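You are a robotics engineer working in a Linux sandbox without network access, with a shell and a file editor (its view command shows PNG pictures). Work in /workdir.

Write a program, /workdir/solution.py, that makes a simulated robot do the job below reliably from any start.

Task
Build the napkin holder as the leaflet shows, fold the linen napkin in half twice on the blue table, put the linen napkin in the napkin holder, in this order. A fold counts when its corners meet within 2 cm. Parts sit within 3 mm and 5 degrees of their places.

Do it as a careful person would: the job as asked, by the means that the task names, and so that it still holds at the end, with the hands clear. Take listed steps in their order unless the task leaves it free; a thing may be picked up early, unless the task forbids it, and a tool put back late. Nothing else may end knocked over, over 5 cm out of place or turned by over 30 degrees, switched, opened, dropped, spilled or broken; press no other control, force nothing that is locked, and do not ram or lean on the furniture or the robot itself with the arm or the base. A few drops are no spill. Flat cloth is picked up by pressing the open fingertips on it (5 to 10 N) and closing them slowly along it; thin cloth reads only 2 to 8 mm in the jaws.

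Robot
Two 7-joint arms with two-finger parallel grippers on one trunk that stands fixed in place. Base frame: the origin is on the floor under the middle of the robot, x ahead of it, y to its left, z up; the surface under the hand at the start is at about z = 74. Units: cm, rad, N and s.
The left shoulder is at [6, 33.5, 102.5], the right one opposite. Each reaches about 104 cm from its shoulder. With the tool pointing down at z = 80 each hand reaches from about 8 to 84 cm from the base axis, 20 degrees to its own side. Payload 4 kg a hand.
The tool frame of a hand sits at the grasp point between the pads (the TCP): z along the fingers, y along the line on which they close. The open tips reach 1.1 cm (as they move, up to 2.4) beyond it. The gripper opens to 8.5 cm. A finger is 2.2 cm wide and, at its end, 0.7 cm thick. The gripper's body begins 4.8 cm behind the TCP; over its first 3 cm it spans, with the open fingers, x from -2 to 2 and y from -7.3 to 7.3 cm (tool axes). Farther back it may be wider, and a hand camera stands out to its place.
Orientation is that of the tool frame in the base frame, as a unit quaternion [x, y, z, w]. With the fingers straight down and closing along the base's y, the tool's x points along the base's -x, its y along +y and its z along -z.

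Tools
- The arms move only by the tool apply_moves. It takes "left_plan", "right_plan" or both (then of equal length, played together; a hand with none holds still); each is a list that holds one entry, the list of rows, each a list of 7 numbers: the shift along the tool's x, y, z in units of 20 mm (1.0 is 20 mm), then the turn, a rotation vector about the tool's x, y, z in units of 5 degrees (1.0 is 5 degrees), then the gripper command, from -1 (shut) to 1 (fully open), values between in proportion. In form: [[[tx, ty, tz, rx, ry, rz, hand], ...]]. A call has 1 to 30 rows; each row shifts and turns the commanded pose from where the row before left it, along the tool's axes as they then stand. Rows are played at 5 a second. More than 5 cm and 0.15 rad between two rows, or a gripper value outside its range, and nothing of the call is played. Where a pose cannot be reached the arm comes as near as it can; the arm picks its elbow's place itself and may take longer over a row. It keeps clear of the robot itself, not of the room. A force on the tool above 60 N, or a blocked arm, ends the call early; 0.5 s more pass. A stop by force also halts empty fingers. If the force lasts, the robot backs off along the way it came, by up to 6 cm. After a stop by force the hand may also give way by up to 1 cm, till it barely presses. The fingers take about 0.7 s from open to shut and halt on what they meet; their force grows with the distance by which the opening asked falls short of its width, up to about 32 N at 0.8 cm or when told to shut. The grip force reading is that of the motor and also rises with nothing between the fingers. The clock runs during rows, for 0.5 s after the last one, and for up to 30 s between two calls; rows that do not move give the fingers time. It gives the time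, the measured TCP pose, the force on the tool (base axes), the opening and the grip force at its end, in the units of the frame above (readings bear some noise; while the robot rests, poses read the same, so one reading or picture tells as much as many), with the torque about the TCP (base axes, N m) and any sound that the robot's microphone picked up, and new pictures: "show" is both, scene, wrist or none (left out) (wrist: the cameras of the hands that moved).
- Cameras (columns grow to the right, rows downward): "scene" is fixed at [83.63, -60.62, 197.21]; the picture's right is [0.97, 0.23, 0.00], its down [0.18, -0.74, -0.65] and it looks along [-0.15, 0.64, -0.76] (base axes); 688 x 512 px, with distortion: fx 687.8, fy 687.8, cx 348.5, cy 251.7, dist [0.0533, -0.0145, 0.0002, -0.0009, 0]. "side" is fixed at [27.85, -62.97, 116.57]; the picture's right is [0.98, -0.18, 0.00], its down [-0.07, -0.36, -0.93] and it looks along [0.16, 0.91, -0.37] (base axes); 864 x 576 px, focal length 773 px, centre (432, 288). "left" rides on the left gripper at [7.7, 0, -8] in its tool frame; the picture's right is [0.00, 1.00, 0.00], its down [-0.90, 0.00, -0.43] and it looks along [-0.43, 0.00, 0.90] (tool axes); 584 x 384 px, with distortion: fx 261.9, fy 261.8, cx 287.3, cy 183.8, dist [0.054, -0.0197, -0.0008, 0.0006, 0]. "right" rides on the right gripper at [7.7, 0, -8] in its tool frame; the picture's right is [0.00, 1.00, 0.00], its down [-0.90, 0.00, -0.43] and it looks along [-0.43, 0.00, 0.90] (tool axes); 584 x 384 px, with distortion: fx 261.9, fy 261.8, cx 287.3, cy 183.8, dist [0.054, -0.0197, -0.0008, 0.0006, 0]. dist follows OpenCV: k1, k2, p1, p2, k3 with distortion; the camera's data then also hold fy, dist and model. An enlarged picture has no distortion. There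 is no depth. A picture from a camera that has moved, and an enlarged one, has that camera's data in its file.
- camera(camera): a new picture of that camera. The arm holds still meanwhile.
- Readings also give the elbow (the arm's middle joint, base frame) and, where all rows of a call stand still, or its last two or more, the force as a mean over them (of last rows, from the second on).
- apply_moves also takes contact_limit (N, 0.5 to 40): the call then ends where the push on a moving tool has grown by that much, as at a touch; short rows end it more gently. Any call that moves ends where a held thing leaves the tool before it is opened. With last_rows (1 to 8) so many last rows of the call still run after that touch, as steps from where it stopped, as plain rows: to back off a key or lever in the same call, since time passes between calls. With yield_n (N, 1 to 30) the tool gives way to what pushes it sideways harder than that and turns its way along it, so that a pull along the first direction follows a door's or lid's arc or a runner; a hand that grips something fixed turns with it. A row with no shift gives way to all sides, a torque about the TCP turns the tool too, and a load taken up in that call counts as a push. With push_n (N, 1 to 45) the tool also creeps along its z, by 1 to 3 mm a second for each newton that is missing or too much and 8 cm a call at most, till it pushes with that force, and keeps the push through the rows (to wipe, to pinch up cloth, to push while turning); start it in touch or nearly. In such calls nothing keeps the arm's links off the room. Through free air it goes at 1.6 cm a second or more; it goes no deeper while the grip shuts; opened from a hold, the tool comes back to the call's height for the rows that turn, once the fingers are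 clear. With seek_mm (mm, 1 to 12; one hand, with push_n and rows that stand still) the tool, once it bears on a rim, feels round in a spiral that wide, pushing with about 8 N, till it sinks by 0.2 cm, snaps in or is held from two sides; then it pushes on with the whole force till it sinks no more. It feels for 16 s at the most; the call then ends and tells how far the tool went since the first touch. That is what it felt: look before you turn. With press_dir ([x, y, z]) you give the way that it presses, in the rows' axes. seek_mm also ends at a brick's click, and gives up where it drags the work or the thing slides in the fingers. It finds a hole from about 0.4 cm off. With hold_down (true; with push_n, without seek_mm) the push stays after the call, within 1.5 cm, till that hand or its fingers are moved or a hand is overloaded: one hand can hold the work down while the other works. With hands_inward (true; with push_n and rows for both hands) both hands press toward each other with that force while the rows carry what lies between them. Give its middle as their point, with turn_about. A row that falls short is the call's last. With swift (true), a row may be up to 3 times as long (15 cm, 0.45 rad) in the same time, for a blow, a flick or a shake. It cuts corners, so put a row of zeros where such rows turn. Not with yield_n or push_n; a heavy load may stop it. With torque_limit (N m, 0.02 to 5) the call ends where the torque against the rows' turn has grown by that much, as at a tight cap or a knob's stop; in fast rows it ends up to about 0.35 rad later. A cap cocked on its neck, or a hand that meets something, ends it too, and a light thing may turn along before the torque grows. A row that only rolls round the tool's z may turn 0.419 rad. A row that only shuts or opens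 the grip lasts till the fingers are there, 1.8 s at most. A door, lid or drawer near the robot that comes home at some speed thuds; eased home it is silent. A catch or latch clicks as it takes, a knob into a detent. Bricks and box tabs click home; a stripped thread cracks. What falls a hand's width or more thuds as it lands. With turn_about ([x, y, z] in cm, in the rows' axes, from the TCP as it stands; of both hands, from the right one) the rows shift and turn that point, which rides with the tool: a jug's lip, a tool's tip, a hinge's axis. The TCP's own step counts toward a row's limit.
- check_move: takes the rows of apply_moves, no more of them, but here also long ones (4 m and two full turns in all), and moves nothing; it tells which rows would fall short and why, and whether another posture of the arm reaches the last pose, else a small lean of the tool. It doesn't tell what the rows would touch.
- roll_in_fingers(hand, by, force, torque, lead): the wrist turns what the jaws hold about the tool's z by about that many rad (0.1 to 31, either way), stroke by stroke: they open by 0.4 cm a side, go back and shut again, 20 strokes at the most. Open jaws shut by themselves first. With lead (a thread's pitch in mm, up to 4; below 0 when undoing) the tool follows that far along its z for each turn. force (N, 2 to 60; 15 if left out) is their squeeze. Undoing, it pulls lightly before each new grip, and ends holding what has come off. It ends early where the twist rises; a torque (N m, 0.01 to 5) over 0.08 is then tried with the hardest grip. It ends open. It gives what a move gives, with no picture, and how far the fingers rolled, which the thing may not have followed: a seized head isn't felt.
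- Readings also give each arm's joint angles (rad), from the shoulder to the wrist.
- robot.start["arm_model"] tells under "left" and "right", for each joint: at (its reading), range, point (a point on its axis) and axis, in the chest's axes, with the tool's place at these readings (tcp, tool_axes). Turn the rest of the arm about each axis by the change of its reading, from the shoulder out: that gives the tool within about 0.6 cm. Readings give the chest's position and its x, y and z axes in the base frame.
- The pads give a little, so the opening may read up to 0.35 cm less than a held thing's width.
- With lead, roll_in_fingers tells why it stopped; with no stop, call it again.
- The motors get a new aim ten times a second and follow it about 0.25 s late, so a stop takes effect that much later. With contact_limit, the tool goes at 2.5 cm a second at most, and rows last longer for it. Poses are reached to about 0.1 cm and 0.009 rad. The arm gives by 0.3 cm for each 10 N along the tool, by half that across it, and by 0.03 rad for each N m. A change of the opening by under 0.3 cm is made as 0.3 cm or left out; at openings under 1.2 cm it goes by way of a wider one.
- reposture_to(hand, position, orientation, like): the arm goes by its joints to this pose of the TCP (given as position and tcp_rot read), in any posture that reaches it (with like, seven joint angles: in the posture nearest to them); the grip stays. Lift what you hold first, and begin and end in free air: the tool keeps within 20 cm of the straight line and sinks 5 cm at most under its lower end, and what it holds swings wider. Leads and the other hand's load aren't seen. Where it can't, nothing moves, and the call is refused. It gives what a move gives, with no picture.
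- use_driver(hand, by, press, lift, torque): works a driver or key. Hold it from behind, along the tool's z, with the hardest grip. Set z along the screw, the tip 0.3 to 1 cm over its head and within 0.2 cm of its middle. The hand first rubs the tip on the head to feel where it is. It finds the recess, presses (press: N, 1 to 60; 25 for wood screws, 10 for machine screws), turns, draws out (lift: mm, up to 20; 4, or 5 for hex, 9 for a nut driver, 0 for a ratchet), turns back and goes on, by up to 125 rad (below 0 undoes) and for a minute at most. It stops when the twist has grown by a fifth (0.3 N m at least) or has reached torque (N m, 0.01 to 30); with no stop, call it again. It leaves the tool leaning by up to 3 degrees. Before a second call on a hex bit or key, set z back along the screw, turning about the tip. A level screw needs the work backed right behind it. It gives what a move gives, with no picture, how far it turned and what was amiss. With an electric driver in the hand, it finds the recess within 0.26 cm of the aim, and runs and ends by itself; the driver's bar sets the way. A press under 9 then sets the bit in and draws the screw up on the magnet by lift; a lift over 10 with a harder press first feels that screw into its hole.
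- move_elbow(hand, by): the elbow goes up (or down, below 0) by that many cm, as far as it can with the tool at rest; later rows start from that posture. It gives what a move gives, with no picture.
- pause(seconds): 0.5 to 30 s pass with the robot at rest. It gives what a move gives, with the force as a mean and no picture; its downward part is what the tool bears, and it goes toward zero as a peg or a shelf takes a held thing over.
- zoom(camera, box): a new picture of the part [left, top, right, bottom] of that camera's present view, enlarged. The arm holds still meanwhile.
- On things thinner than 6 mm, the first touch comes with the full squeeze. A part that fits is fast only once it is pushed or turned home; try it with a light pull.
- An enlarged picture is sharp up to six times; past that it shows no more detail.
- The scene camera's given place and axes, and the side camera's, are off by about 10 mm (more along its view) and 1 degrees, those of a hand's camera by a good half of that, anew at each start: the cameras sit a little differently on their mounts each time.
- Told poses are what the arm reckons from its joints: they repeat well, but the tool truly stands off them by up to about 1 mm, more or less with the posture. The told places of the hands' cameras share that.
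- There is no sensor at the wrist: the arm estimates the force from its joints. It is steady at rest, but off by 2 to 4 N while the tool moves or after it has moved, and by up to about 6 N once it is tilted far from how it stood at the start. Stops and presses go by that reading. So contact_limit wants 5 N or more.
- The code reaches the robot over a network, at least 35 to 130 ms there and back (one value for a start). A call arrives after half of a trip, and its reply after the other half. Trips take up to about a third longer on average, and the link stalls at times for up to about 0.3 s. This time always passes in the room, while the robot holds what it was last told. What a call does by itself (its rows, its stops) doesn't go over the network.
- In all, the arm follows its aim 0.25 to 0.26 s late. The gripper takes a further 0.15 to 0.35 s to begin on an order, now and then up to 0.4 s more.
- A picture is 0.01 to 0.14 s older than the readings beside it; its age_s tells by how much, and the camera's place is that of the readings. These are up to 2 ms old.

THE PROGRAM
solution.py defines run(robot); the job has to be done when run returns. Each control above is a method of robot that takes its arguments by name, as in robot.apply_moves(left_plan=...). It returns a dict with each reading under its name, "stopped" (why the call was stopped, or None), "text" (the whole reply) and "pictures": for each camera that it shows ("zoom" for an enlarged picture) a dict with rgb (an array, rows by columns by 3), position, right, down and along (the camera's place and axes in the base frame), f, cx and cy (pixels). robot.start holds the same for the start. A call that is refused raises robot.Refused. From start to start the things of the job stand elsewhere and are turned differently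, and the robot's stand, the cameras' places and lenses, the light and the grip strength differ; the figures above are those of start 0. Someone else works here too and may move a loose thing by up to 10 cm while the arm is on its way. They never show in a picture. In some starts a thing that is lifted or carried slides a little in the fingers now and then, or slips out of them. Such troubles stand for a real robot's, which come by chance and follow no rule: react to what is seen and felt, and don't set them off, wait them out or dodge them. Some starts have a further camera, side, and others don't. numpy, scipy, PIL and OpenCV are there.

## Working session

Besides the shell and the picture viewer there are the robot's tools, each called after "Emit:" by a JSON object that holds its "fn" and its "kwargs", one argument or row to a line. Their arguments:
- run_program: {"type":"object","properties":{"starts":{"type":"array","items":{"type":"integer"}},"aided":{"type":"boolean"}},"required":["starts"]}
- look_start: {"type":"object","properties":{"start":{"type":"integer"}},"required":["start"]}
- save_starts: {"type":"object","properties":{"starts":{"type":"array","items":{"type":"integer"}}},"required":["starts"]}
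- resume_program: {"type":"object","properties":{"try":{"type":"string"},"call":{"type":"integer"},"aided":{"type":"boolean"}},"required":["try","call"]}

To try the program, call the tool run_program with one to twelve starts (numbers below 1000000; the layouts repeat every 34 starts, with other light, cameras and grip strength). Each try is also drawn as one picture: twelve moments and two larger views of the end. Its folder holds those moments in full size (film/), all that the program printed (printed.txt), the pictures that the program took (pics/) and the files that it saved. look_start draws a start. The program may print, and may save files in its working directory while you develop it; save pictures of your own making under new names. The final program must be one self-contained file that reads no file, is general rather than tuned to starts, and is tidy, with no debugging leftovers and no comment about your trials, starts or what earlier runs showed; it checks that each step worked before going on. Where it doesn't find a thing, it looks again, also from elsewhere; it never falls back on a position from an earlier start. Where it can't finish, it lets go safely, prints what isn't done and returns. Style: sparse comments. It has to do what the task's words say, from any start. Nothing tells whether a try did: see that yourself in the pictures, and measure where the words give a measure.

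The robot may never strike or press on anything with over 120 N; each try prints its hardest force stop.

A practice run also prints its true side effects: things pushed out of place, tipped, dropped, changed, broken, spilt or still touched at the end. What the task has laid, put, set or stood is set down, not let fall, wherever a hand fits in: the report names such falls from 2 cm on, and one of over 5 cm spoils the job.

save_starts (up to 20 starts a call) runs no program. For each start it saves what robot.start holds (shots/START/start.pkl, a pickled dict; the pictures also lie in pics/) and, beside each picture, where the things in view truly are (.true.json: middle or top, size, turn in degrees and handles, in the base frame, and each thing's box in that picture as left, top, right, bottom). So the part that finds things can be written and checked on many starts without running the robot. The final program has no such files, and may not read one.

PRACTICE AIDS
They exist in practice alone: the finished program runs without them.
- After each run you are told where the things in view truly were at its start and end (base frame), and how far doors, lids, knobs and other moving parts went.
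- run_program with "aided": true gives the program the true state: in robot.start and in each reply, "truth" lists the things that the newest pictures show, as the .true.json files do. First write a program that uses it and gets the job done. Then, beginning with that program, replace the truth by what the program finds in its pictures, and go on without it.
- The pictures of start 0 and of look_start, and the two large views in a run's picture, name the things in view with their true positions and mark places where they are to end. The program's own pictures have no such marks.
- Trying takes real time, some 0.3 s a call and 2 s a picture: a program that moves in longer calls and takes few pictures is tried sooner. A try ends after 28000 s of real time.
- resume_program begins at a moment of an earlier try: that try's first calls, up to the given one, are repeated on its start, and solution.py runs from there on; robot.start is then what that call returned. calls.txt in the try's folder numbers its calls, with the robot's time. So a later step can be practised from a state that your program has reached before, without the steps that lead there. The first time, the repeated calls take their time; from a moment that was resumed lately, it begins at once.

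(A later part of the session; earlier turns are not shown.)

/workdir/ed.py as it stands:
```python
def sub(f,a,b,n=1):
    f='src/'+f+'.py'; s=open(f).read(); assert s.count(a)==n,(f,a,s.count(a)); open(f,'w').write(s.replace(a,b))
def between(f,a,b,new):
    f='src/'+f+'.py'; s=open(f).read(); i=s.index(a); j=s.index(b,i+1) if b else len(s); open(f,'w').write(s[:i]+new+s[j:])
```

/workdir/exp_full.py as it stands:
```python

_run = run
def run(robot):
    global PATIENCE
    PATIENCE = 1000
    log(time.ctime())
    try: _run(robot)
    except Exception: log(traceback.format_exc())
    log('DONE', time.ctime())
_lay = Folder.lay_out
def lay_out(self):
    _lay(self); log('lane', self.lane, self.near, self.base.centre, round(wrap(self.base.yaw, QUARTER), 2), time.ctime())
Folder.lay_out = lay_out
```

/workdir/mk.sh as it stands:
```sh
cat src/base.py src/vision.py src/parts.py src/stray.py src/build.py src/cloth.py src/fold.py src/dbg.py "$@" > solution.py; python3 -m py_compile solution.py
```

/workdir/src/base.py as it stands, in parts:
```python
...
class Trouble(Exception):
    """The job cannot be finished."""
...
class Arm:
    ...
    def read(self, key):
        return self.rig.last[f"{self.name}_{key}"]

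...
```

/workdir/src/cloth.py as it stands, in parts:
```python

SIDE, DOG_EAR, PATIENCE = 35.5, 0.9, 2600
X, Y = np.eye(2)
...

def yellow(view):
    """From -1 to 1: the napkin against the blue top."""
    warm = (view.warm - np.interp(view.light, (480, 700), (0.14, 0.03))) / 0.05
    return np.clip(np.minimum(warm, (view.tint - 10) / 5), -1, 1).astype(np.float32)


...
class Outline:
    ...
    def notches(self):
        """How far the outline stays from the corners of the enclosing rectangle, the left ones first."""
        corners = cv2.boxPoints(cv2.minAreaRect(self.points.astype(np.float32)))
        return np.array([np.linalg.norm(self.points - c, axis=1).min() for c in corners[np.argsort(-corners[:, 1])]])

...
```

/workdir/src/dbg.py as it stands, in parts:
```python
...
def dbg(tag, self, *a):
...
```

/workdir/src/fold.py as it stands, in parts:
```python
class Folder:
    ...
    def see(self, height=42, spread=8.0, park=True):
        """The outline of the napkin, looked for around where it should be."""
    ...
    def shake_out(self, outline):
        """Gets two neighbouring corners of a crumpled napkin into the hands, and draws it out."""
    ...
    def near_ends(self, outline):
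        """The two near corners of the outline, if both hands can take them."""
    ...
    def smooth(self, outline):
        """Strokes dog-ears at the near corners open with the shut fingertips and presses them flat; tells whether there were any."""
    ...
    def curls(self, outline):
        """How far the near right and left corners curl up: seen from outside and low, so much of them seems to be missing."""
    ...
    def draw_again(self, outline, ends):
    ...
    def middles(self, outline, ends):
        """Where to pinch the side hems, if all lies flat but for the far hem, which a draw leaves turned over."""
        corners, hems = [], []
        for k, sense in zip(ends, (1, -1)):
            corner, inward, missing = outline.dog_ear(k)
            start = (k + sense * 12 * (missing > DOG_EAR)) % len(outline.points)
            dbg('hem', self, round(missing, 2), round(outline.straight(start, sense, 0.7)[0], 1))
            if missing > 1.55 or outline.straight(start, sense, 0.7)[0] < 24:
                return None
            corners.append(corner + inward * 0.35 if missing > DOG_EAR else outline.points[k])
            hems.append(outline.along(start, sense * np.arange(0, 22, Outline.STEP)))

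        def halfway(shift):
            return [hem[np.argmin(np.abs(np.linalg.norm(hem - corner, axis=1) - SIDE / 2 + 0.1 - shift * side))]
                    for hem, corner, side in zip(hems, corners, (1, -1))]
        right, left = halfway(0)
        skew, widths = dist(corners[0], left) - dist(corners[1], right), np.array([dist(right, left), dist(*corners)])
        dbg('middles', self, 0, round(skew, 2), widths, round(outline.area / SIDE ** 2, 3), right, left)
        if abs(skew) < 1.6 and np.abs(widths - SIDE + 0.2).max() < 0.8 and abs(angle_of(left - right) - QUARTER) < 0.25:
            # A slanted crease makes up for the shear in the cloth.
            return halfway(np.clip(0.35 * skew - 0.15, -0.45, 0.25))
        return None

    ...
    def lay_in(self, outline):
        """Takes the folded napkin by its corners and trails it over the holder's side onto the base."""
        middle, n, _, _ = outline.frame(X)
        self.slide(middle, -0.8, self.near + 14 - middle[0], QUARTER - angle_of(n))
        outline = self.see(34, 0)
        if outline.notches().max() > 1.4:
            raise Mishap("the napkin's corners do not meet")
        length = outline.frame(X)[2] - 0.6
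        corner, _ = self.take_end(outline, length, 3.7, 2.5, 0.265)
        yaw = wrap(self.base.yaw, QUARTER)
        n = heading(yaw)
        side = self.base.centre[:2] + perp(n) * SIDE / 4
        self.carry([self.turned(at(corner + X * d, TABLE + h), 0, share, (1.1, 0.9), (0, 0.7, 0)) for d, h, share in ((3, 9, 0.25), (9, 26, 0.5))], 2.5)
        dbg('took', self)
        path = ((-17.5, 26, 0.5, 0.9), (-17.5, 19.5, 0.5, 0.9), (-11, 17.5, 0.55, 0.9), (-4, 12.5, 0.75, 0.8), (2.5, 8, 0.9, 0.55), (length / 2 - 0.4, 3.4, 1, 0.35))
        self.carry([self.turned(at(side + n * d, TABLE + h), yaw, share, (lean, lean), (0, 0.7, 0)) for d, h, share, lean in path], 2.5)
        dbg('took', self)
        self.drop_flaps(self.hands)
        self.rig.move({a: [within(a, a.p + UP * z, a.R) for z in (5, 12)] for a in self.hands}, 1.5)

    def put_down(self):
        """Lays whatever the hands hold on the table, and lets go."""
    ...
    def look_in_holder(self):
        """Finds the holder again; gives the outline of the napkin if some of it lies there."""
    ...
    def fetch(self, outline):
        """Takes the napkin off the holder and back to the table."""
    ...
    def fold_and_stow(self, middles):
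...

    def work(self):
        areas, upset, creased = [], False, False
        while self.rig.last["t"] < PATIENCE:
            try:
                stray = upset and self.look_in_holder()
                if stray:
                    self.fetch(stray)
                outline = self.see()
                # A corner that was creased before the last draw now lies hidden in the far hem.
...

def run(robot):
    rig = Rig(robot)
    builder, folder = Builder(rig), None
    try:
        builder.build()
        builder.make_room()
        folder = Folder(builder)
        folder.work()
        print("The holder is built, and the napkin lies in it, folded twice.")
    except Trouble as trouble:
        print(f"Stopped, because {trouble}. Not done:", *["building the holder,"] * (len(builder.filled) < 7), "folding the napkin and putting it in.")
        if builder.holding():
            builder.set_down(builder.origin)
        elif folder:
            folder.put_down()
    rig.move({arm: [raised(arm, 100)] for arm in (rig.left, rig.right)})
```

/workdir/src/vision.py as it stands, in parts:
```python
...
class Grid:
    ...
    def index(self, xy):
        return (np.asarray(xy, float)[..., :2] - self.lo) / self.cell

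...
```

```bash
cd /workdir; grep -l Traceback runs/06[0-5]*/log.txt runs/07[14]*/log.txt; cat > e8.py <<'E'
from ed import *
sub('fold','''        """Where to pinch the side hems, if all lies flat but for the far hem, which a draw leaves turned over."""''',
'''        """The cloth's shear and the middles of the side hems, if all lies flat but for the far hem, which a draw leaves turned over."""''')
sub('fold','''            return halfway(np.clip(0.35 * skew - 0.15, -0.45, 0.25))''','''            return skew, halfway(np.clip(0.35 * skew - 0.15, -0.45, 0.25))''')
sub('fold','''if outline.notches().max() > 1.4:''','''if outline.notches().max() > 1.52:''')
s=open('src/fold.py').read()
i=s.index('    def work(self):'); j=s.index('def run(robot)')
s=s[:i]+'''    def spread(self):
        """Draws the napkin out until it lies fit to be folded; gives the middles of its side hems."""
        areas, far, declined = [], UNSEEN, 0
        while self.rig.last["t"] < PATIENCE:
            outline = self.see()
            if outline.area > 0.75 * SIDE ** 2 and self.smooth(outline):
                outline = self.see()
            area = outline.area / SIDE ** 2
            ends = self.near_ends(outline) if area > 0.42 else None
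            flat = ends and area > 0.87 and self.middles(outline, ends)
            draws = 1 if area < 0.65 else 2 if max(areas[-2:] + [area]) < 0.87 else 6
            stuck = not flat and len(areas) >= draws and area < areas[-draws] + 0.03
            if ends and not stuck:
                near = self.curls(outline) if area > 0.75 else UNSEEN
                dbg('risk', self, near, far, flat and round(doubt(near, far, flat[0]), 2))
                if flat and doubt(near, far, flat[0]) < 0.35 + 0.4 * declined:
                    return flat[1]
                # A draw turns the napkin over, which swaps its near and far corners and reverses its shear.
                dbg('round', self, 1)
                self.draw_again(outline, ends)
                areas, far, declined = areas + [area], near, declined + bool(flat)
            else:
                dbg('round', self, 0)
                self.shake_out(outline)
                areas, far, declined = [], UNSEEN, 0
            self.misses = 0
        raise Trouble("the napkin did not come to lie flat")

    def work(self):
        while self.rig.last["t"] < PATIENCE:
            try:
                stray = self.misses and self.look_in_holder()
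                if stray:
                    self.fetch(stray)
                return self.fold_and_stow(self.spread())
            except Mishap as mishap:
                print("Starting over:", mishap)
                dbg('mishap', self, mishap)
                self.misses += 1
                self.put_down()
        raise Trouble("the napkin did not come to lie evenly folded in the holder")


'''+s[j:]
open('src/fold.py','w').write(s)
sub('cloth','''SIDE, DOG_EAR, PATIENCE = 35.5, 0.9, 2600''','''SIDE, DOG_EAR, UNSEEN, PATIENCE = 35.5, 0.9, (0.75, 0.75), 2600''')
sub('cloth','''def yellow(view):''','''def doubt(near, far, skew):
    """How much speaks against folding now, from the curls of the near and far corners (right, left) and the shear."""
    return np.maximum(np.r_[near, far, -skew] - (0.75, 1.0, 1.2, 0.6, -0.1), 0) @ (1.5, 0.5, 0.5, 3, 1)


def yellow(view):''')
E
python3 e8.py; sh mk.sh exp_full.py; python3 undef.py; cat src/parts.py src/stray.py
```

```text
undefined set()
self.? set()
unused []


class Box:
    def __init__(self, size, centre, axes):
        self.size, self.centre, self.axes = size, np.asarray(centre, float), axes

    yaw = property(lambda self: angle_of(self.axes[:, 0]))
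    up = property(lambda self: int(np.argmax(np.abs(self.axes[2]))))

    def points(self, local):
        return self.centre + np.asarray(local, float) @ self.axes.T

    def shifted(self, x):
        """The box after a level move (x, y, yaw)."""
        return Box(self.size, self.centre + at(x, 0), turn(UP, x[2]) @ self.axes)

    def moved(self, x):
        return Box(self.size, self.centre + x[:3], Rot.from_rotvec(x[3:]).as_matrix() @ self.axes)

    def resting(self, floor):
        """The box laid level on its lowest face, at this height."""
        v = self.axes[:, self.up] * np.sign(self.axes[2, self.up])
        return Box(self.size, at(self.centre, floor + self.size[self.up] / 2), turn(np.cross(v, UP), math.acos(min(v[2], 1))) @ self.axes)

    def upright(self):
        return Box(self.size, self.centre, turn(UP, self.yaw))

    def spine(self):
        return self.points(np.linspace(-0.5, 0.5, 15)[:, None] * self.size * (self.size == self.size.max()))

    def corners(self):
        return self.points(np.array(list(np.ndindex(2, 2, 2))) * self.size - self.size / 2)

    def footprint(self):
        return cv2.convexHull(self.corners()[:, :2].astype(np.float32))[:, 0]

    def gap(self, P):
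        outside = np.abs((np.asarray(P, float) - self.centre) @ self.axes) - self.size / 2
        return np.linalg.norm(np.maximum(outside, 0), axis=-1) + np.minimum(outside.max(-1), 0)

    def outline(self, view, inner=False):
        """Points on the outline, or on all edges, as the view sees them, with the edge's direction and the way inward."""
        eye, half, e, out = (view.pos - self.centre) @ self.axes, self.size / 2, np.eye(3), []
        for k, i, j in ((0, 1, 2), (1, 2, 0), (2, 0, 1)):
            for a, b in ((1, 1), (1, -1), (-1, 1), (-1, -1)):
                if 0 < int(a * eye[i] > half[i]) + int(b * eye[j] > half[j]) < 2 + inner:
                    edge = a * half[i] * e[i] + b * half[j] * e[j]
                    out += [(edge + t * e[k], e[k], -edge) for t in np.linspace(0.25 - half[k], half[k] - 0.25, 5 + int(half[k]))]
        return np.array(out)


HOLES = [(a * SOCKET, b * SOCKET) for a in (1, -1) for b in (1, -1)]
GROOVES = [(0, SOCKET), (0, -SOCKET), (-SOCKET, 0)]


def top_marks(sockets):
    """Points on the rims of the base and of these sockets, in the base's frame, whose +x is the open side."""
    out = []
    for c in [(0, 0)] + sockets:
        size = (2.02, 2.02) if all(c) else (21.23, 1.25) if c[1] else (1.25, 21.23) if c[0] else BASE[:2]
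        for n in np.array([(1, 0), (-1, 0), (0, 1), (0, -1)]):
            across, along = np.abs(n) @ size, np.abs(perp(n)) @ size
            out += [(at(c + n * across / 2 + perp(n) * t, BASE[2] / 2 - CHAMFER), at(perp(n), 0), at(n if any(c) else -n, 0))
                    for t in np.linspace(0.35 - along / 2, along / 2 - 0.35, 5 + int(along / 2))]
    return np.array(out)


class Edges:
    """For marks on a box, the nearest places in a picture where the image rises in the marks' direction."""

    def __init__(self, view, box, marks, image, span, least, hidden_by=()):
        P, along, inward = box.points(marks[:, 0]), marks[:, 1] @ box.axes.T, marks[:, 2] @ box.axes.T
        uv = view.project(P)
        t = view.project(P + 0.05 * along) - uv
        n = np.stack([-t[:, 1], t[:, 0]], 1) / (np.linalg.norm(t, axis=1, keepdims=True) + 1e-9)
        n *= np.sign(np.sum(n * (view.project(P + 0.05 * inward) - uv), 1))[:, None]
        s = np.arange(-span - 1, span + 1.01, 0.5)
        line = uv[:, None] + s[None, :, None] * n[:, None]
        profile = view.sample(image, line)
        rise = profile[:, 4:] - profile[:, :-4]
        if rise.ndim == 3:
            rise = np.linalg.norm(rise, axis=2)
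        k = np.clip(np.argmax(rise * (1 - 0.3 * (s[2:-2] / span) ** 2), 1), 1, rise.shape[1] - 2)
        a, b, c = (rise[np.arange(len(k)), k + d] for d in (-1, 0, 1))
        offset = s[2:-2][k] + 0.25 * np.clip((a - c) / np.minimum(a - 2 * b + c, -1e-6), -2, 2)
        visible = view.sample(view.free, line[:, [0, -1]]).min(1) > 0.99
        for other in hidden_by:
            visible &= ~view.covers(other, uv)
        ok = visible & (b > least)
        self.view, self.count = view, int(visible.sum())
        self.local, self.uv, self.n = marks[ok, 0], (uv + offset[:, None] * n)[ok], n[ok]

    def errors(self, box):
        return np.sum((self.view.project(box.points(self.local)) - self.uv) * self.n, 1)


def fit(model, prior, find, spans):
    """Fits model(x), a box, to the edges that find(box, span) gives; returns it and the share of edges that agree."""
    x = np.zeros(len(prior))
    for span in spans:
        edges = find(model(x), span)

        def errors(x):
            box = model(x)
            return np.concatenate([e.errors(box) for e in edges] + [x / prior])
        x = optimize.least_squares(errors, x, loss="cauchy", f_scale=max(span / 4, 0.6), x_scale=prior, max_nfev=12).x
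    agree = np.sum(np.abs(errors(x)[:-len(x)]) < 1.5)
    return model(x), agree / max(sum(e.count for e in edges), 12)


def outline_edges(views, box, span, hidden_by=()):
    return [Edges(v, box, box.outline(v), v.tint, span, 5, hidden_by) for v in views]


def base_edges(views, base, span, sockets, hidden_by=()):
    if span > 5:
        return outline_edges(views, base, span, hidden_by)
    return [Edges(v, base, top_marks(sockets), v.shade, span, 1.2, hidden_by) for v in views]


def holder_edges(views, base, parts, span):
    """The edges of the complete holder, as marks on its base: first its outline alone, then the tops of its parts too."""
    edges = []
    for v, box in itertools.product(views, [base] + parts):
        others = [o for o in [base] + parts if o is not box]
        fine = span <= 5 and box is not base
        marks = box.outline(v, fine) @ box.axes.T @ base.axes + np.outer((1, 0, 0), (box.centre - base.centre) @ base.axes)
        if fine:
            edges.append(Edges(v, base, marks[marks[:, 0, 2] > BASE[2] + 1], v.colour, span, 0.7))
        else:
            edges.append(Edges(v, base, marks, v.tint, span, 5, others))
    return edges


def match(grid, image, length, width, margin, angles):
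    """For each cell, how well a rectangle there covers the image and leaves its margin free, and at which angle."""
    n = math.ceil((math.hypot(length, width) / 2 + margin + 0.5) / grid.cell)
    xy = np.stack(np.mgrid[-n:n + 1, -n:n + 1], -1) * grid.cell
    scores = []
    for a in angles:
        out = np.maximum(np.abs(xy @ heading(a)) - length / 2, np.abs(xy @ perp(heading(a))) - width / 2)
        inside, ring = np.clip(-out / grid.cell, 0, 1), (out > 0.4) & (out < 0.4 + margin)
        scores.append(cv2.filter2D(image, -1, inside / inside.sum() - 0.6 * ring / ring.sum(), borderType=cv2.BORDER_CONSTANT))
    return np.max(scores, 0), np.asarray(angles)[np.argmax(scores, 0)]


def spot_base(views):
    """The base as a wooden square with blue around it, or None."""
    grid = Grid((15, -30), (95, 70), 0.4)
    layers = [grid.seen(v, np.clip((v.warm - 0.1) / 0.15, -1, 1), BASE_TOP) for v in views]
    wood = sum(m * ok for m, ok in layers) / np.maximum(sum(ok for _, ok in layers), 1).astype(np.float32)
    score, angle = match(grid, wood, BASE[0], BASE[1], 1.5, np.radians(np.arange(0, 90, 3)))
    k = np.unravel_index(np.argmax(score), score.shape)
    return Box(BASE, at(grid.xy[k], TABLE + BASE[2] / 2), turn(UP, angle[k])) if score[k] > 0.8 else None


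def face_open_side(views, base):
    """Turns the base's frame so that +x is the side without a groove."""
    def contrast(box):
        t = np.linspace(-9, 9, 19)
        groove, board = (box.points(np.c_[np.full(19, x), t, np.full(19, 0.8)]) for x in (SOCKET, SOCKET - 2))
        seen = [v.sample(v.free, v.project(groove)) > 0.99 for v in views]
        steps = np.concatenate([(v.sample(v.shade, v.project(board)) - v.sample(v.shade, v.project(groove)))[ok] for v, ok in zip(views, seen)])
        return np.median(np.abs(steps)) if len(steps) else np.inf
    return min((base.shifted((0, 0, k * math.pi / 2)) for k in range(4)), key=contrast)


def calibrate(groups, base):
    """Fits the base together with the mounting error of each group's camera."""
    prior = np.array([3, 3, 0.3] + [0.7, 0.7, 0.7, 0.02, 0.02, 0.02] * len(groups))
    views = sum(groups, [])

    def model(x, start):
        for k, group in enumerate(groups):
            for v in group:
                v.mount(fixes[k] + x[3 + 6 * k:9 + 6 * k])
        model.x = x
        return start.shifted(x)
    fixes = np.zeros((len(groups), 6))
    base, _ = fit(lambda x: model(x, base), prior, lambda b, span: outline_edges(views, b, span), (18, 10, 6))
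    fixes = fixes + model.x[3:].reshape(-1, 6)
    base = face_open_side(views, base)
    base, share = fit(lambda x: model(x, base), prior, lambda b, span: base_edges(views, b, span, HOLES + GROOVES), (4, 2, 2))
    return base, fixes + model.x[3:].reshape(-1, 6), share


def occupied(grid, views, heights, glints):
    """From -1 to 1: whether something other than the blue top fills these heights over each cell in every view, but for a few glints."""
    layers = [grid.seen(v, v.thing, TABLE + z) for v in views for z in heights]
    lowest = np.sort([np.where(ok, m, 1) for m, ok in layers], 0)[glints:glints + len(heights)].mean(0)
    return np.where(sum(ok for _, ok in layers) > len(heights), lowest, -1).astype(np.float32)


def settle(views, box, spans=(6, 3, 2), hidden_by=()):
    return fit(box.shifted, np.array([1.5, 1.5, 0.5]), lambda b, span: outline_edges(views, b, span, hidden_by), spans)


def spot_parts(grid, views, allowed, size, axes):
    """Boxes of this size and attitude that rest on the table, the best seen first."""
    extent, found = np.abs(axes) @ size, []
    filled = occupied(grid, views, np.linspace(0.3, extent[2] - 0.4, 3), int(size is POST))
    score, angle = match(grid, filled, extent[0], extent[1], 0.8, np.arange(0, math.pi, 0.1 if extent[0] < 10 else 0.04))
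    score[~allowed] = 0
    for _ in range(14):
        k = np.unravel_index(np.argmax(score), score.shape)
        if score[k] < 0.7:
            break
        box = Box(size, at(grid.xy[k], TABLE + extent[2] / 2), turn(UP, angle[k]) @ axes)
        box, share = settle(views, box)
        if share > 0.85 or share > 0.63 and share + score[k] > 1.8:
            found.append((share + score[k], box))
        score[grid.fill(box.footprint(), 1.2 + extent[1] / 2)] = 0
    return [box for _, box in sorted(found, key=lambda f: -f[0])]


class Room:
    """The table top, and the leaflet that leans back at its far side."""

    def __init__(self, views):
        self.grid = grid = Grid((14, -22), (96, 112), 0.3)
        votes = sum(np.where(m < -0.5, 1.01, -1) * ok for m, ok in (grid.seen(v, v.thing, TABLE) for v in views))
        blue = largest(grid.grown(grid.grown(votes > 0, -0.7), 0.7))
        front = grid.xy[np.argmax(blue, 0), 0, 0][blue.any(0)]
        self.near = float(front[np.abs(front - np.percentile(front, 30)) < 0.5].mean()) - RIM
        self.right = float(np.percentile(grid.xy[0, np.argmax(blue, 1), 1][blue.any(1)], 20))
        self.foot, self.back = self.find_leaflet(views, blue)
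        level = np.dstack([grid.xy, np.full(blue.shape, TABLE)])
        self.top = np.all((grid.xy > (self.near + 0.5, self.right)) & (grid.xy < (self.near + 64, 100)), -1) & (self.leaflet_gap(level) > 0.3)

    def find_leaflet(self, views, blue):
        """The middle of the leaflet's foot, a bright edge of known length, and the way that it leans."""
        grid = self.grid
        layers = [grid.seen(v, v.colour[..., 0].copy(), TABLE) for v in views]
        red = np.ma.median(np.ma.array([m for m, _ in layers], mask=[~ok for _, ok in layers]), 0)
        paper = np.clip((red - np.ma.median(red[blue])) / 6, 0, 1).filled(0.3).astype(np.float32)
        xy = np.stack(np.mgrid[-50:51, -90:91], -1) * grid.cell
        angles, scores = np.arange(-0.4, 0.4, 0.02), []
        for a in angles:
            deep, wide = xy @ heading(a), np.abs(xy @ perp(heading(a))) - LEAFLET / 2
            zones = [(0, 1.5, wide < 0, 1), (0, 7, wide < 0, 1), (-1.5, 0, wide < 0, -1), (0, 2, (wide > 0) & (wide < 3), -0.4)]
            masks = [((deep > lo) & (deep < hi) & side, weight) for lo, hi, side, weight in zones]
            scores.append(cv2.filter2D(paper, -1, sum(m * w / m.sum() for m, w in masks)))
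        likely = (np.abs(grid.xy[..., 0] - self.near - 44) < 14) & (np.abs(grid.xy[..., 1] - 45) < 25)
        k, i, j = np.unravel_index(np.argmax(np.array(scores) - 9 * ~likely), (len(angles), *blue.shape))
        return grid.xy[i, j], heading(angles[k])

    def leaflet_gap(self, P):
        d = np.asarray(P, float) - at(self.foot, TABLE)
        return np.max([d @ at(-0.81 * self.back, 0.59), np.abs(d[..., :2] @ perp(self.back)) - LEAFLET / 2, d[..., 2] - 27], 0)


def largest(mask):
    blobs, n = ndimage.label(mask)
    return blobs == 1 + np.argmax(np.bincount(blobs.ravel())[1:]) if n else mask


def contrast(view, size, wood):
    """From -1 to 1: slats are paler than their ground; posts are darker than the base, and neither blue nor yellow."""
    level = view.rgb[..., 1:].mean(2).astype(np.uint8)
    ground = cv2.medianBlur(level, 81) + 8.0
    if size is SLAT:
        return np.clip(np.log((level + 8.0) / ground) / 0.25, -1, 1).astype(np.float32)
    dark = (0.75 - level / np.maximum(ground, wood)) / 0.1
    return np.clip(np.min([dark, view.thing, (0.64 - view.warm) / 0.08, (view.light - 35) / 20], 0), -0.3, 1).astype(np.float32)


def spot_stray(room, views, size, base, known, shoulder):
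    """The score and the place of the likeliest part other than the known ones, in any attitude on the table or the base."""
    grid, found = room.grid, []
    wood = np.median([v.sample(v.rgb[..., 1:].mean(2), v.project(base.centre)) for v in views if v.sample(v.free, v.project(base.centre))])
    images = [contrast(v, size, wood) for v in views]
    for v, image in zip(views, images):
        for box in known:
            cv2.fillConvexPoly(image, cv2.convexHull(v.project(box.corners()).astype(np.int32)), 0)

    def edges(box, span):
        return [Edges(v, box, box.outline(v, True), v.colour, span, 0.7, known) for v in views]
    allowed = room.top & (room.leaflet_gap(np.dstack([grid.xy, np.full(room.top.shape, TABLE)])) > 1.5) | grid.fill(base.footprint(), 1)
    allowed &= (np.linalg.norm(grid.xy - shoulder[:2], axis=2) < 75) & (grid.xy[..., 0] < room.foot[0] + 3)
    floors = (TABLE, BASE_TOP, BASE_TOP + 1.4, BASE_TOP + 2.8) if size is SLAT else (TABLE, BASE_TOP)
    for floor, axes in itertools.product(floors, (np.eye(3), turn((1, 0, 0) if size is SLAT else (0, 1, 0), QUARTER))):
        extent = np.abs(axes) @ size
        layers = [grid.seen(v, image, floor + extent[2]) for v, image in zip(views, images)]
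        top = sum(m * ok for m, ok in layers) / np.maximum(sum(ok for _, ok in layers), 2).astype(np.float32)
        score, angle = match(grid, top, extent[0], extent[1], 0.8, np.arange(0, math.pi, 0.1 if extent[0] < 10 else 0.04))
        score[~allowed] = 0
        for _ in range(2 if size is SLAT else 4):
            k = np.unravel_index(np.argmax(score), score.shape)
            if score[k] < 0.25:
                break
            rough = Box(size, at(grid.xy[k], floor + extent[2] / 2), turn(UP, angle[k]) @ axes)
            box, share = fit(rough.moved, np.array([1, 1, 0.4, 0.15, 0.15, 0.3]), edges, (6, 4, 3, 2, 2))
            if grid.value(allowed, box.centre) > 0.5 and all(np.median(o.gap(box.spine())) > 0.2 for o in known):
                found.append((share + 0.3 * min(score[k], 0.8) - 0.15 * max(0, TABLE - box.corners()[:, 2].min()), box, share, score[k], rough))
            score[grid.fill(rough.footprint(), 1.5)] = 0
    found.sort(key=lambda f: -f[0])
    dbg('strays', None, found)
    return found[0][:2] if found else (0, None)
```

```bash
cd /workdir; cat src/build.py
```

```text
ASIDE = np.array([26.0, -34.0, 108.0]), down(-2.5)


def hand_points(p, R, width, dense=False):
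    """Points on the fingers, the gripper's body, the camera and the wrist."""
    y, tip = width / 2, tip_reach(width)
    half = [(x, y + dy, tip - dz) for x in (-1.1, 0, 1.1) for dy, dz in ((0, 0), (0.7, 0), (0.9, 1.5), (1.2, 3.2))]
    half += [(x, b, z) for x in (-2, 2) for b, z in ((y + 3.6, tip - 5), (6.3 + width / 8.5, -5.5), (6.3 + width / 8.5, -7.8))]
    half += [(10.5, 3, -7), (10.5, 3, -12), (5, 3, -6.5)] + [(x, b, z) for x, b in ((6, 0), (4, 4), (0, 6), (-4, 4), (-6, 0)) for z in (-14, -22)]
    if dense:
        half += [(x, b, z) for x in (-2, 2) for b in (1, 2.5, 4, 5.5) for z in (-4, -5.5, -7, -8.5)]
        half += [(x, b, z) for x, b in ((-4, 0), (-3.5, 2), (-2.5, 4)) for z in np.arange(-18, -9, 1.5)]
    return p + np.array(half + [(x, -b, z) for x, b, z in half]) @ R.T


class Builder:
    """Puts the slats and posts into the base with the left hand."""

    def __init__(self, rig):
        self.rig, self.arm = rig, rig.left
        self.base = self.room = self.held = self.origin = self.open = None
        self.loose, self.filled, self.uncovered = [], [], False
        self.chance = np.random.default_rng(0)

    def free_sockets(self, size):
        return [s for s in (GROOVES if size is SLAT else HOLES) if s not in self.filled]

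    def seat(self, socket, base=None):
        base = base or self.base
        size, sunk = (POST, 1.2) if all(socket) else (SLAT, 0.9)
        return Box(size, base.points(at(socket, (BASE[2] + size[2]) / 2 - sunk)), base.axes @ turn(UP, 0 if socket[1] else QUARTER))

    def seated(self, base=None):
        return [self.seat(s, base) for s in self.filled]

    def view_from(self, arm, p, yaw, tilt=(0, 0)):
        rise = [(at(arm.p, 92), None)] if arm.p[2] < 90 else []
        arm.width = 8.5 if arm.p[2] >= 90 else arm.width
        arm.via(rise + [(p, down(yaw, tilt))])
        return arm.look()

    def circle(self, arm, centre, yaws):
        """Views of the base from different sides, heights and leans."""
        plan = zip(yaws, (96, 101, 95, 99), (6, -6, 7, -7), (0.0, -0.25, 0.1, -0.15))
        return [self.view_from(arm, at(centre + perp(heading(yaw)) * side - heading(yaw) * lean * 20, z), yaw, heading(yaw) * lean) for yaw, z, side, lean in plan]

    def survey(self):
        stations = [((50, 26, 102), -4.7), ((56, 45, 104), -3.1), ((48, 72, 102), -1.5), ((42, 58, 102), -0.1), ((44, 38, 102), -0.7)]
        if dist(self.arm.p, stations[0][0]) > dist(self.arm.p, stations[-2][0]):
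            stations.reverse()
        return [self.view_from(self.arm, p, yaw) for p, yaw in stations]

    def get_bearings(self):
        left, right = self.rig.left, self.rig.right
        first = [right.look()]
        for p, yaw in (((40, 10, 108), -0.1), ((50, -2, 108), -4.4), (None, None)):
            self.base = spot_base(first)
            if self.base or p is None:
                break
            first.append(self.view_from(right, p, yaw))
        if not self.base:
            raise Trouble("the holder's base was not found")
        centre = self.base.centre[:2]
        theirs = first + self.circle(right, centre, (-0.2, -1.4, -2.5, -3.4))
        right.go(*ASIDE)
        survey = self.survey()
        ours = self.circle(left, centre, (-4.7, -3.6, -2.4, -1.4))
        self.base, fixes, share = calibrate([ours + survey, theirs], spot_base(ours[-2:] + theirs[-2:]) or self.base)
        dbg('cal', self, share, fixes)
        if share < 0.6:
            raise Trouble("the cameras could not be checked against the base")
        left.fix, right.fix = fixes
        self.room = Room(survey + ours + theirs)
        self.find_parts(survey)

    def find_parts(self, views):
        grid = self.room.grid
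        allowed = self.room.top & ~grid.fill(self.base.footprint(), 0.3)
        blue = np.any([(m < -0.5) & ok for m, ok in (grid.seen(v, v.thing, TABLE) for v in views)], 0)
        self.loose, self.open = [], grid.depth(allowed & blue)
        for size in (SLAT, POST):
            if self.free_sockets(size):
                for box in spot_parts(grid, views, allowed, size, np.eye(3))[:len(self.free_sockets(size))]:
                    self.loose.append(box)
                    allowed &= ~grid.fill(box.footprint(), 0.8)
        dbg('parts', self)

    def find_base(self, views):
        before, rough = self.base, spot_base(views)
        if rough:
            self.base = rough.shifted((0, 0, wrap(rough.yaw - before.yaw, QUARTER) - (rough.yaw - before.yaw)))
            if self.refit_base(views, (18, 10, 5, 3, 2)):
                return True
        self.base = before
        return self.refit_base(views, (10, 5, 3, 2))

    def refit_base(self, views, spans=(5, 3, 2)):
        hidden = self.seated() + ([self.held_box()] if self.held else [])
        sockets = self.free_sockets(SLAT) + self.free_sockets(POST)

        def edges(base, span):
            return base_edges(views, base, span, sockets, hidden) if sockets else holder_edges(views, base, self.seated(base), span)
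        base, share = fit(self.base.shifted, np.array([1, 1, 0.05]), edges, spans)
        dbg('base', self, base, share)
        if share > 0.6:
            self.base = base
        return share > 0.6

    def held_box(self, held=None):
        held, p, R = held or self.held, self.arm.p, self.arm.R
        return Box(held.size, p + R @ held.centre, R @ held.axes)

    @staticmethod
    def tool_for(held, box):
        R = box.axes @ held.axes.T
        return box.centre - R @ held.centre, R

    def cost(self, held, box, width, others, least=-0.35):
        """How awkward it is to hold the box there with this grasp; infinite where it cannot be done."""
        p, R = self.tool_for(held, box)
        stretch, room = self.arm.stretch(p + 4 * UP, R), self.arm.wrist_room(p, R)
        points = hand_points(p, R, width)
        body = points[np.linalg.norm(points - p, axis=1) > 7]
        gap = min([self.room.leaflet_gap(points).min() - 1, body[:, 2].min() - TABLE - 1.5] + [o.gap(points).min() for o in others])
        bend = max(self.arm.bend(q, R) for q in (p + UP * 6, p - R[:, 2] * 7))
        if not -44 < stretch < 0.5 or room < 0.4 or gap < least or bend > 1.97 or p[0] - WRIST * R[0, 2] < 13:
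            return math.inf
        return max(0, stretch + 2) * 0.4 + 4 * max(0, 0.5 - gap) + 2 * max(0, 0.8 - room)

    def goals(self, held):
        """The seats that this grasp can fill, with their cost."""
        out, turns = [], 2 if held.size is SLAT else 4
        for socket in self.free_sockets(held.size):
            for k in range(turns):
                goal = self.seat(socket).shifted((0, 0, 2 * math.pi * k / turns))
                out.append((self.cost(held, Box(goal.size, goal.centre + UP * 0.8, goal.axes), goal.size[1] + 0.8, self.seated()), socket, goal))
        return [g for g in out if g[0] < math.inf]

    def plan(self, parts):
        """The part and the grasp that are easiest to take and to put in."""
        options = []
        for part in parts:
            slat = part.size is SLAT
            others = [o for o in self.loose if o is not part] + self.seated() + [self.base]
            for shift in (2.0, 3.5, 5.0, 6.5) if slat else (0.0,):
                for lean in (0, 0.15, -0.15, 0.3, -0.3, 0.45, -0.45):
                    R = down(math.pi, (lean, 0))
                    p = np.array([shift, 0, part.size[2] / 2 - 1.55]) - R[:, 2] * tip_reach(part.size[1])
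                    held = Box(part.size, -R.T @ p, R.T)
                    goals = self.goals(held)
                    for k in range(0, 4, 2 if slat else 1):
                        box = part.shifted((0, 0, k * math.pi / 2))
                        take = self.cost(held, box, part.size[1] + 1.6, others) + 3 * abs(lean) + 0.1 * shift
                        roll = self.arm.unwound(*self.tool_for(held, box))
                        for put, socket, goal in goals:
                            swing = abs(self.arm.unwound(*self.tool_for(held, goal)) - roll)
                            options.append((take + put + 0.1 * swing, part, box, held))
        best = min(options, key=lambda o: o[0], default=(math.inf,))
        return best[1:] if best[0] < math.inf else None

    def travel(self, p, R):
        """Goes over everything on the table, and turns only well away from the leaflet."""
        arm, z = self.arm, max(p[2], 86)
        limit = self.room.foot[0] - (14 if self.held and self.held.size is SLAT else 4)
        start, end = (np.array([min(q[0], limit), q[1], z]) for q in (arm.p, p))
        return arm.via([(at(arm.p, max(arm.p[2], z)), None), (start, None), (end, R), (at(p, z), R), (p, R)], level=True)

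    def arrive(self, p, R):
        for _ in range(3):
            self.arm.go(p, R, step=2.5)
            if dist(self.arm.p, p) < 0.07 and np.linalg.norm(rotvec(self.arm.R.T @ R)) < 0.008:
                break

    def take(self, part, box, held):
        arm, width = self.arm, part.size[1]
        others = [o for o in self.loose if o is not part]
        p, R = self.tool_for(held, box)
        arm.width = width + 3
        self.travel(p + UP * 6.5, R)
        for _ in range(2):
            found, share = settle([arm.look()], box, (12, 6, 3, 2), others)
            dbg('part', self, found, share)
            if share < 0.6:
                return False
            shift, box = dist(found.centre, box.centre), found
            p, R = self.tool_for(held, box)
            if shift < 0.6:
                break
            arm.go(p + UP * 6.5, R)
        arm.go(p + UP * 2.2, R, width=width + 1.6)
        if arm.go(p, R, step=0.6, contact_limit=8):
            arm.go(p + UP * 8)
            return False
        arm.grip(0)
        self.loose.remove(part)
        if abs(arm.opening - width) > 0.3:
            arm.grip(width + 1.6)
            arm.go(p + UP * 8)
            return False
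        R = arm.R
        self.held = Box(part.size, R.T @ (box.centre - arm.p), R.T @ box.axes)
        self.origin = box
        arm.go(arm.p + UP * 7.5, step=2.5)
        dbg('lifted', self)
        return True

    def holding(self):
        if self.held and abs(self.arm.opening - self.held.size[1]) > 0.35:
            self.held = None
        return self.held is not None

    def put_in(self):
        arm = self.arm
        for _ in range(3):
            goals = self.goals(self.held) if self.holding() else []
            if not goals:
                return False
            roll = arm.unwound(arm.p, arm.R)
            _, socket, goal = min(goals, key=lambda g: g[0] + 0.1 * abs(arm.unwound(*self.tool_for(self.held, g[2])) - roll))
            p, R = self.tool_for(self.held, goal)
            aside = at(unit(self.base.centre[:2] - goal.centre[:2]) * 4 + unit(R[:2, 0]) * 3, 0) if goal.size is SLAT else 0
            self.travel(p + UP * 7 + aside, R)
            if not self.holding():
                return False
            yaw = goal.yaw - self.base.yaw
            if self.refit_base([arm.look()]):
                goal = self.seat(socket)
                return self.insert(socket, goal.shifted((0, 0, self.base.yaw + yaw - goal.yaw)))
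            arm.go(at(self.base.centre * 0.6 + arm.p * 0.4, 102))
            self.find_base([arm.look()])
        return False

    def insert(self, socket, goal):
        arm = self.arm
        p, R = self.tool_for(self.held, goal)
        sunk = BASE_TOP - goal.centre[2] + goal.size[2] / 2
        arm.go(p + UP * 7, R)
        self.arrive(p + UP * 3.2, R)
        dbg('hover', self, goal)
        if not self.holding():
            return False
        arm.via([(p + UP * (sunk + 0.3), R)] + [(p + UP * z, R) for z in np.arange(sunk + 0.1, -0.2, -0.21)], step=0.45, contact_limit=12)
        dbg('seek', self, goal)
        if arm.p[2] - p[2] > sunk - 0.35 and self.holding():
            arm.push(10, seek_mm=3.5)
            dbg('seek', self, goal)
        if arm.p[2] - p[2] > sunk - 0.3 or not self.holding():
            arm.go(p + UP * 7, step=2)
            return False
        return self.press_home(socket, self.held_box(), goal)

    def press_home(self, socket, part, goal):
        """Lets go, and presses with the shut fingertips, whose height then tells whether the part is home."""
        arm, R = self.arm, self.arm.R
        arm.go(arm.p + UP * 0.1, width=goal.size[1] + 0.9)
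        self.held = None
        lowest = R[:, 2] * tip_reach(0) + R[:, 0] * np.clip(-R[2, 0] * 8, -0.9, 0.9)
        p = at(part.centre, goal.centre[2] + goal.size[2] / 2) - lowest
        arm.via([(arm.p + UP * 3.2, None), (p + UP * 2.2, R)])
        arm.go(p + UP * 1.4, R, width=0)
        arm.go(p - UP * 0.9, R, step=0.3, contact_limit=7)
        arm.push(20)
        proud = arm.p[2] - p[2]
        dbg('press', self, goal, proud)
        arm.go(arm.p + UP * 5)
        if abs(proud) < 0.3:
            self.filled.append(socket)
        return abs(proud) < 0.3

    def set_down(self, box):
        arm = self.arm
        p, R = self.tool_for(self.held, box)
        self.travel(p + UP * 7.5, R)
        arm.go(p + UP * 3, R)
        arm.go(p - UP * 0.6, R, step=0.4, contact_limit=9)
        arm.grip(box.size[1] + 1.6, rows=3)
        self.held = None
        arm.go(arm.p + UP * 7)
        self.loose.append(box)

    def slide_base(self, offset, moves):
        """Pushes on the base's left side with the open fingertips, this far from its middle, through these level moves."""
        arm, base = self.arm, self.base
        skew = wrap(base.yaw, QUARTER)
        R, out = down(skew - QUARTER), at(heading(skew + QUARTER), 0)
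        p = at(base.centre[:2] + heading(skew) * offset, TABLE + 0.6 + tip_reach(8.5)) + out * (BASE[1] / 2 + 1.2)
        held = Box(BASE, R.T @ (base.centre - p), R.T @ base.axes)
        arm.width = 8.5
        self.travel(p + out * 2.3 + UP * 8, R)
        arm.go(p + out * 2.3, R, step=2)
        arm.via([(p, R)] + [self.tool_for(held, base.shifted(move)) for move in moves], step=0.5, spin=0.03, contact_limit=26)
        dbg('pushed', self, offset, moves[-1], arm.force)
        arm.via([(arm.p + (0, 1.5, z), None) for z in (0, 12)])
        self.base = base.shifted(moves[-1])
        if not self.look_at_holder(arm)[1]:
            raise Trouble("the holder was not found again")

    def look_at_holder(self, arm):
        """A view of the holder from above, and whether the holder was found in it."""
        arm.width = 8.5
        for yaw in (-2.2, -1.6, -3.0, -4.2):
            arm.via([raised(arm, 90), overhead(arm, self.base.centre[:2], 40, yaw)])
            view = arm.look()
            if self.find_base([view]):
                return view, True
        return view, False

    def make_room(self):
        """Sets the holder square at the table's right edge, so that the right hand can work beside it."""
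        for _ in range(3):
            skew, corners = wrap(self.base.yaw, QUARTER), self.base.footprint()
            room = corners[:, 1].min() - self.room.right + 0.2
            shift = min(corners[:, 1].max() - 17, room)
            if abs(skew) > 0.17 and room > -4:
                lever = heading(skew) * math.copysign(9.4, skew)
                self.slide_base(math.copysign(7.5, skew), [at(spun(lever, a) - lever, a) for a in -skew * np.linspace(0.2, 1, 5)])
            elif shift > 1.5:
                self.slide_base(0, [np.array([0, -shift, -skew * min(1, shift / 4)])])
            else:
                return

    def build(self):
        self.get_bearings()
        for _ in range(22):
            size = SLAT if self.free_sockets(SLAT) else POST
            if not self.free_sockets(size):
                return
            plan = self.plan([b for b in self.loose if b.size is size])
            taken = plan and self.take(*plan)
            if not (taken and self.put_in()):
                dbg('failed', self)
                if self.holding():
                    self.set_down(self.origin)
                self.recover(size, plan[0] if plan and not taken else None)
        raise Trouble("the holder is not complete")

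    def recover(self, size, missed):
        """Looks at everything again, and brings out a part that has fallen, stands awkwardly or is hidden."""
        views = self.survey() + self.circle(self.arm, self.base.centre[:2], (-4.7, -3.6, -2.4, -1.4))
        self.find_base(views[-4:])
        self.find_parts(views)
        ours, known = [b for b in self.loose if b.size is size], self.loose + self.seated()
        lacking = len(ours) < len(self.free_sockets(size))
        score, stray = spot_stray(self.room, views, size, self.base, known, self.arm.shoulder) if lacking else (0, None)
        awkward = [b for b in ours if missed and dist(b.centre, missed.centre) < 1] if self.plan(ours) else ours
        # A doubtful sighting is tried only when a look under the napkin has brought nothing.
        if score > (0.72 if self.uncovered and not ours else 0.96):
            self.uncovered = False
            Rescuer(self).rescue(stray, views)
        elif awkward:
            self.loose.remove(awkward[0])
            Rescuer(self).rescue(awkward[0], views)
        elif not ours:
            self.uncovered = True
            Folder(self).move_aside()
            self.find_parts(self.survey())


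def grip_height(height, lean):
    """Where a fingertip that leans by this much takes a thing of this height."""
    return max(min(height - 1.55, 0.7 * height), 0.25 + 1.1 * math.sin(lean))


class Rescuer:
    """Stands a fallen part up on a free spot of the table, a quarter turn at a time; a slat goes by way of its end."""

    def __init__(self, builder):
        self.builder, self.arm, self.room = builder, builder.arm, builder.room
        self.others = builder.loose + builder.seated() + [builder.base]

    def grasps(self, box, tip_over):
        """The cost, the grasp, the opening and the part's axes afterwards for the best way to take it at each lean."""
        best, height = {}, box.size[box.up]
        for across, along in itertools.permutations({0, 1, 2} - {box.up}):
            width, length = box.size[across], box.size[along]
            if width > 5 or tip_over and length < 3:
                continue
            leans = (0, 0.3) if not tip_over else (0.67, 0.8, 0.9) if box.size is POST else (1.1, 1.25) if height > 20 else (0.35, 0.5)
            for sense, flip, lean, lift, play in itertools.product((1, -1), (0, math.pi), leans, (0, 0.4), (3.6, 2.4, 1.2)):
                way = box.axes[:, along] * sense
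                R = down(angle_of(way) + flip, way[:2] * lean)
                axes = turn(np.cross(UP, way), QUARTER * tip_over) @ box.axes
                for shift in [length / 2 - grip_height(length, QUARTER - lean)] if tip_over else (0, length / 7, length / 3.5):
                    p = box.centre + way * shift + UP * (grip_height(height, lean) + lift - height / 2) - R[:, 2] * tip_reach(width)
                    held = Box(box.size, R.T @ (box.centre - p), R.T @ box.axes)
                    cost = self.builder.cost(held, box, width + play, self.others, 0.15) + 3 * lift - 0.5 * play + 0.2 * width
                    # A little chance keeps a grasp that failed from being chosen again and again.
                    cost += self.builder.chance.uniform(0, 0.8) + (0 if tip_over else 2 * lean + 3 * shift / length)
                    if cost < best.get((flip, lean), [math.inf])[0]:
                        best[flip, lean] = cost, held, width + play, axes
        return list(best.values())

    def plan(self, box, tip_over):
        """A grasp and a free spot from which the part can be taken again."""
        builder, grid, options = self.builder, self.room.grid, []
        spots = grid.xy[::15, ::15].reshape(-1, 2)
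        spots = spots[(spots[:, 0] < self.room.foot[0] - 11) & (np.abs(np.linalg.norm(spots - self.arm.shoulder[:2], axis=1) - 45) < 13)]
        for take, held, opening, axes in self.grasps(box, tip_over):
            for xy, yaw in itertools.product(spots[np.argsort(-grid.value(builder.open, spots))[:20]], np.arange(18) * math.pi / 9):
                goal = Box(box.size, at(xy, 0), turn(UP, yaw) @ axes).resting(TABLE)
                space = grid.value(builder.open, goal.spine()).min()
                if space > 2.5:
                    cost = take + builder.cost(held, goal, opening, self.others) + 0.5 * max(0, 8 - space) + 0.02 * dist(xy, box.centre[:2])
                    options.append((cost, held, opening, goal))
        for cost, held, opening, goal in sorted(options, key=lambda o: o[0])[:60]:
            if cost < math.inf and (builder.plan([goal.upright()]) if goal.up == 2 else len(self.grasps(goal, True)) > 1):
                return held, opening, goal
        return None

    def rise(self, z):
        self.arm.via([(self.arm.p + UP * 6, None)] * bool(self.builder.held) + [within(self.arm, at(self.arm.p, z), down(split(self.arm.R)[0]))], level=True)

    def ferry(self, p, R, z):
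        """Travels high, and with the hand upright meanwhile."""
        self.rise(max(z, self.arm.p[2]))
        self.builder.travel(*within(self.arm, at(p, z), down(split(R)[0])))
        self.arm.via([(p, R)], 3, level=True)

    def move(self, box, tip_over, held, opening, goal):
        """Takes the part and sets it down at the goal; tells whether that worked, or gives None if the fingers did not get around it."""
        builder, arm = self.builder, self.arm
        p, R = builder.tool_for(held, box)
        z = 103 if tip_over and box.size is SLAT else 92
        dbg('shift', builder, tip_over, box.centre, goal.centre, opening, split(R), split(builder.tool_for(held, goal)[1]))
        arm.width = opening
        self.ferry(p - R[:, 2] * 7, R, z)
        arm.go(p - R[:, 2] * 3.5, R)
        if arm.go(p, R, step=0.6, contact_limit=8):
            arm.go(arm.p + UP * 0.2)
        done = None
        if dist(arm.p, p) < (0.4 if tip_over else 0.8):
            arm.grip(0, rows=5)
            arm.grip(0)
            dbg('lifted', builder)
            width = arm.opening
            if width > 0.8:
                builder.held = Box(box.size, R.T @ (box.centre - arm.p), R.T @ box.axes)
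                p, R = builder.tool_for(builder.held, goal)
                self.ferry(p + UP * 5, R, z)
                arm.go(p + UP * (1 if tip_over else 2.5), R, step=2)
                arm.go(p - UP * 1.5, R, step=0.3, contact_limit=8)
                done = abs(arm.opening - np.abs(held.axes[1]) @ box.size) < 0.35
            dbg('lifted', builder)
            builder.held = None
            arm.grip(min(max(width, 1.2) + 2, opening), rows=6)
        arm.go(arm.p - arm.R[:, 2] * 7, step=2)
        self.rise(z)
        return done

    def nudge(self, box):
        """Drags a hemmed-in part into the open, with the shut fingertips on its top."""
        arm, room = self.arm, self.room
        walls = [o for o in self.others if o.corners()[:, 2].max() > box.corners()[:, 2].min() + 0.8]

        def space(shift):
            moved = box.spine() + at(shift, 0)
            gaps = [o.gap(moved - at(shift, 0) * t).min() for o in walls for t in (0, 0.5)]
            return np.sum(np.minimum(gaps, 4)) + 9 * room.grid.value(room.top, moved).min() - 0.1 * dist(moved[7, :2], (room.near + 18, 35))
        shift = at(max((heading(a) * 4 for a in np.arange(16) * math.pi / 8), key=space), 0)
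        spot = at(box.centre + shift * 0.06, box.centre[2] + box.size[box.up] / 2)
        along = angle_of(box.spine()[-1] - box.centre)
        poses = [pinch_pose(arm, spot, along + flip, 0) for flip in (0, math.pi)]
        p, R = max(poses, key=lambda pose: arm.wrist_room(*pose))
        dbg('nudge', self.builder, box.centre, shift)
        arm.width = 0
        self.ferry(p + UP * 5, R, 90)
        arm.go(p + UP * 1.2, R)
        arm.go(p - UP, R, step=0.3, contact_limit=6)
        arm.rig.play({arm: [(arm.p + shift * t, R, 0) for t in np.r_[0, 0, np.linspace(0, 1, 12)]]}, push_n=6, press_dir=[*map(float, -R[2])])
        arm.go(arm.p + UP * 6)

    def rescue(self, box, views):
        bottom = box.centre[2] - box.size[box.up] / 2
        on_table = bottom < TABLE + 0.5 and all(o.gap(box.resting(TABLE).spine()).min() > 0.5 for o in self.others)
        box = box.resting(TABLE if on_table else BASE_TOP if abs(bottom - BASE_TOP) < 0.5 else max(bottom, TABLE))
        if on_table and box.up != 2:
            box = settle(views, box, (3, 2), self.others[:-1])[0]
        for _ in range(2):
            plan = on_table and box.up != 2 and self.plan(box, True)
            tip_over, plan = bool(plan), plan or self.plan(box, False)
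            done = self.move(box, tip_over, *plan) if plan else None
            if done is None and box.size[box.up] < 5:
                self.nudge(box)
            if done and plan[-1].up == 2:
                self.builder.loose.append(plan[-1].upright())
            if not (done and tip_over and plan[-1].up == 0):
                return
            box = plan[-1]
```

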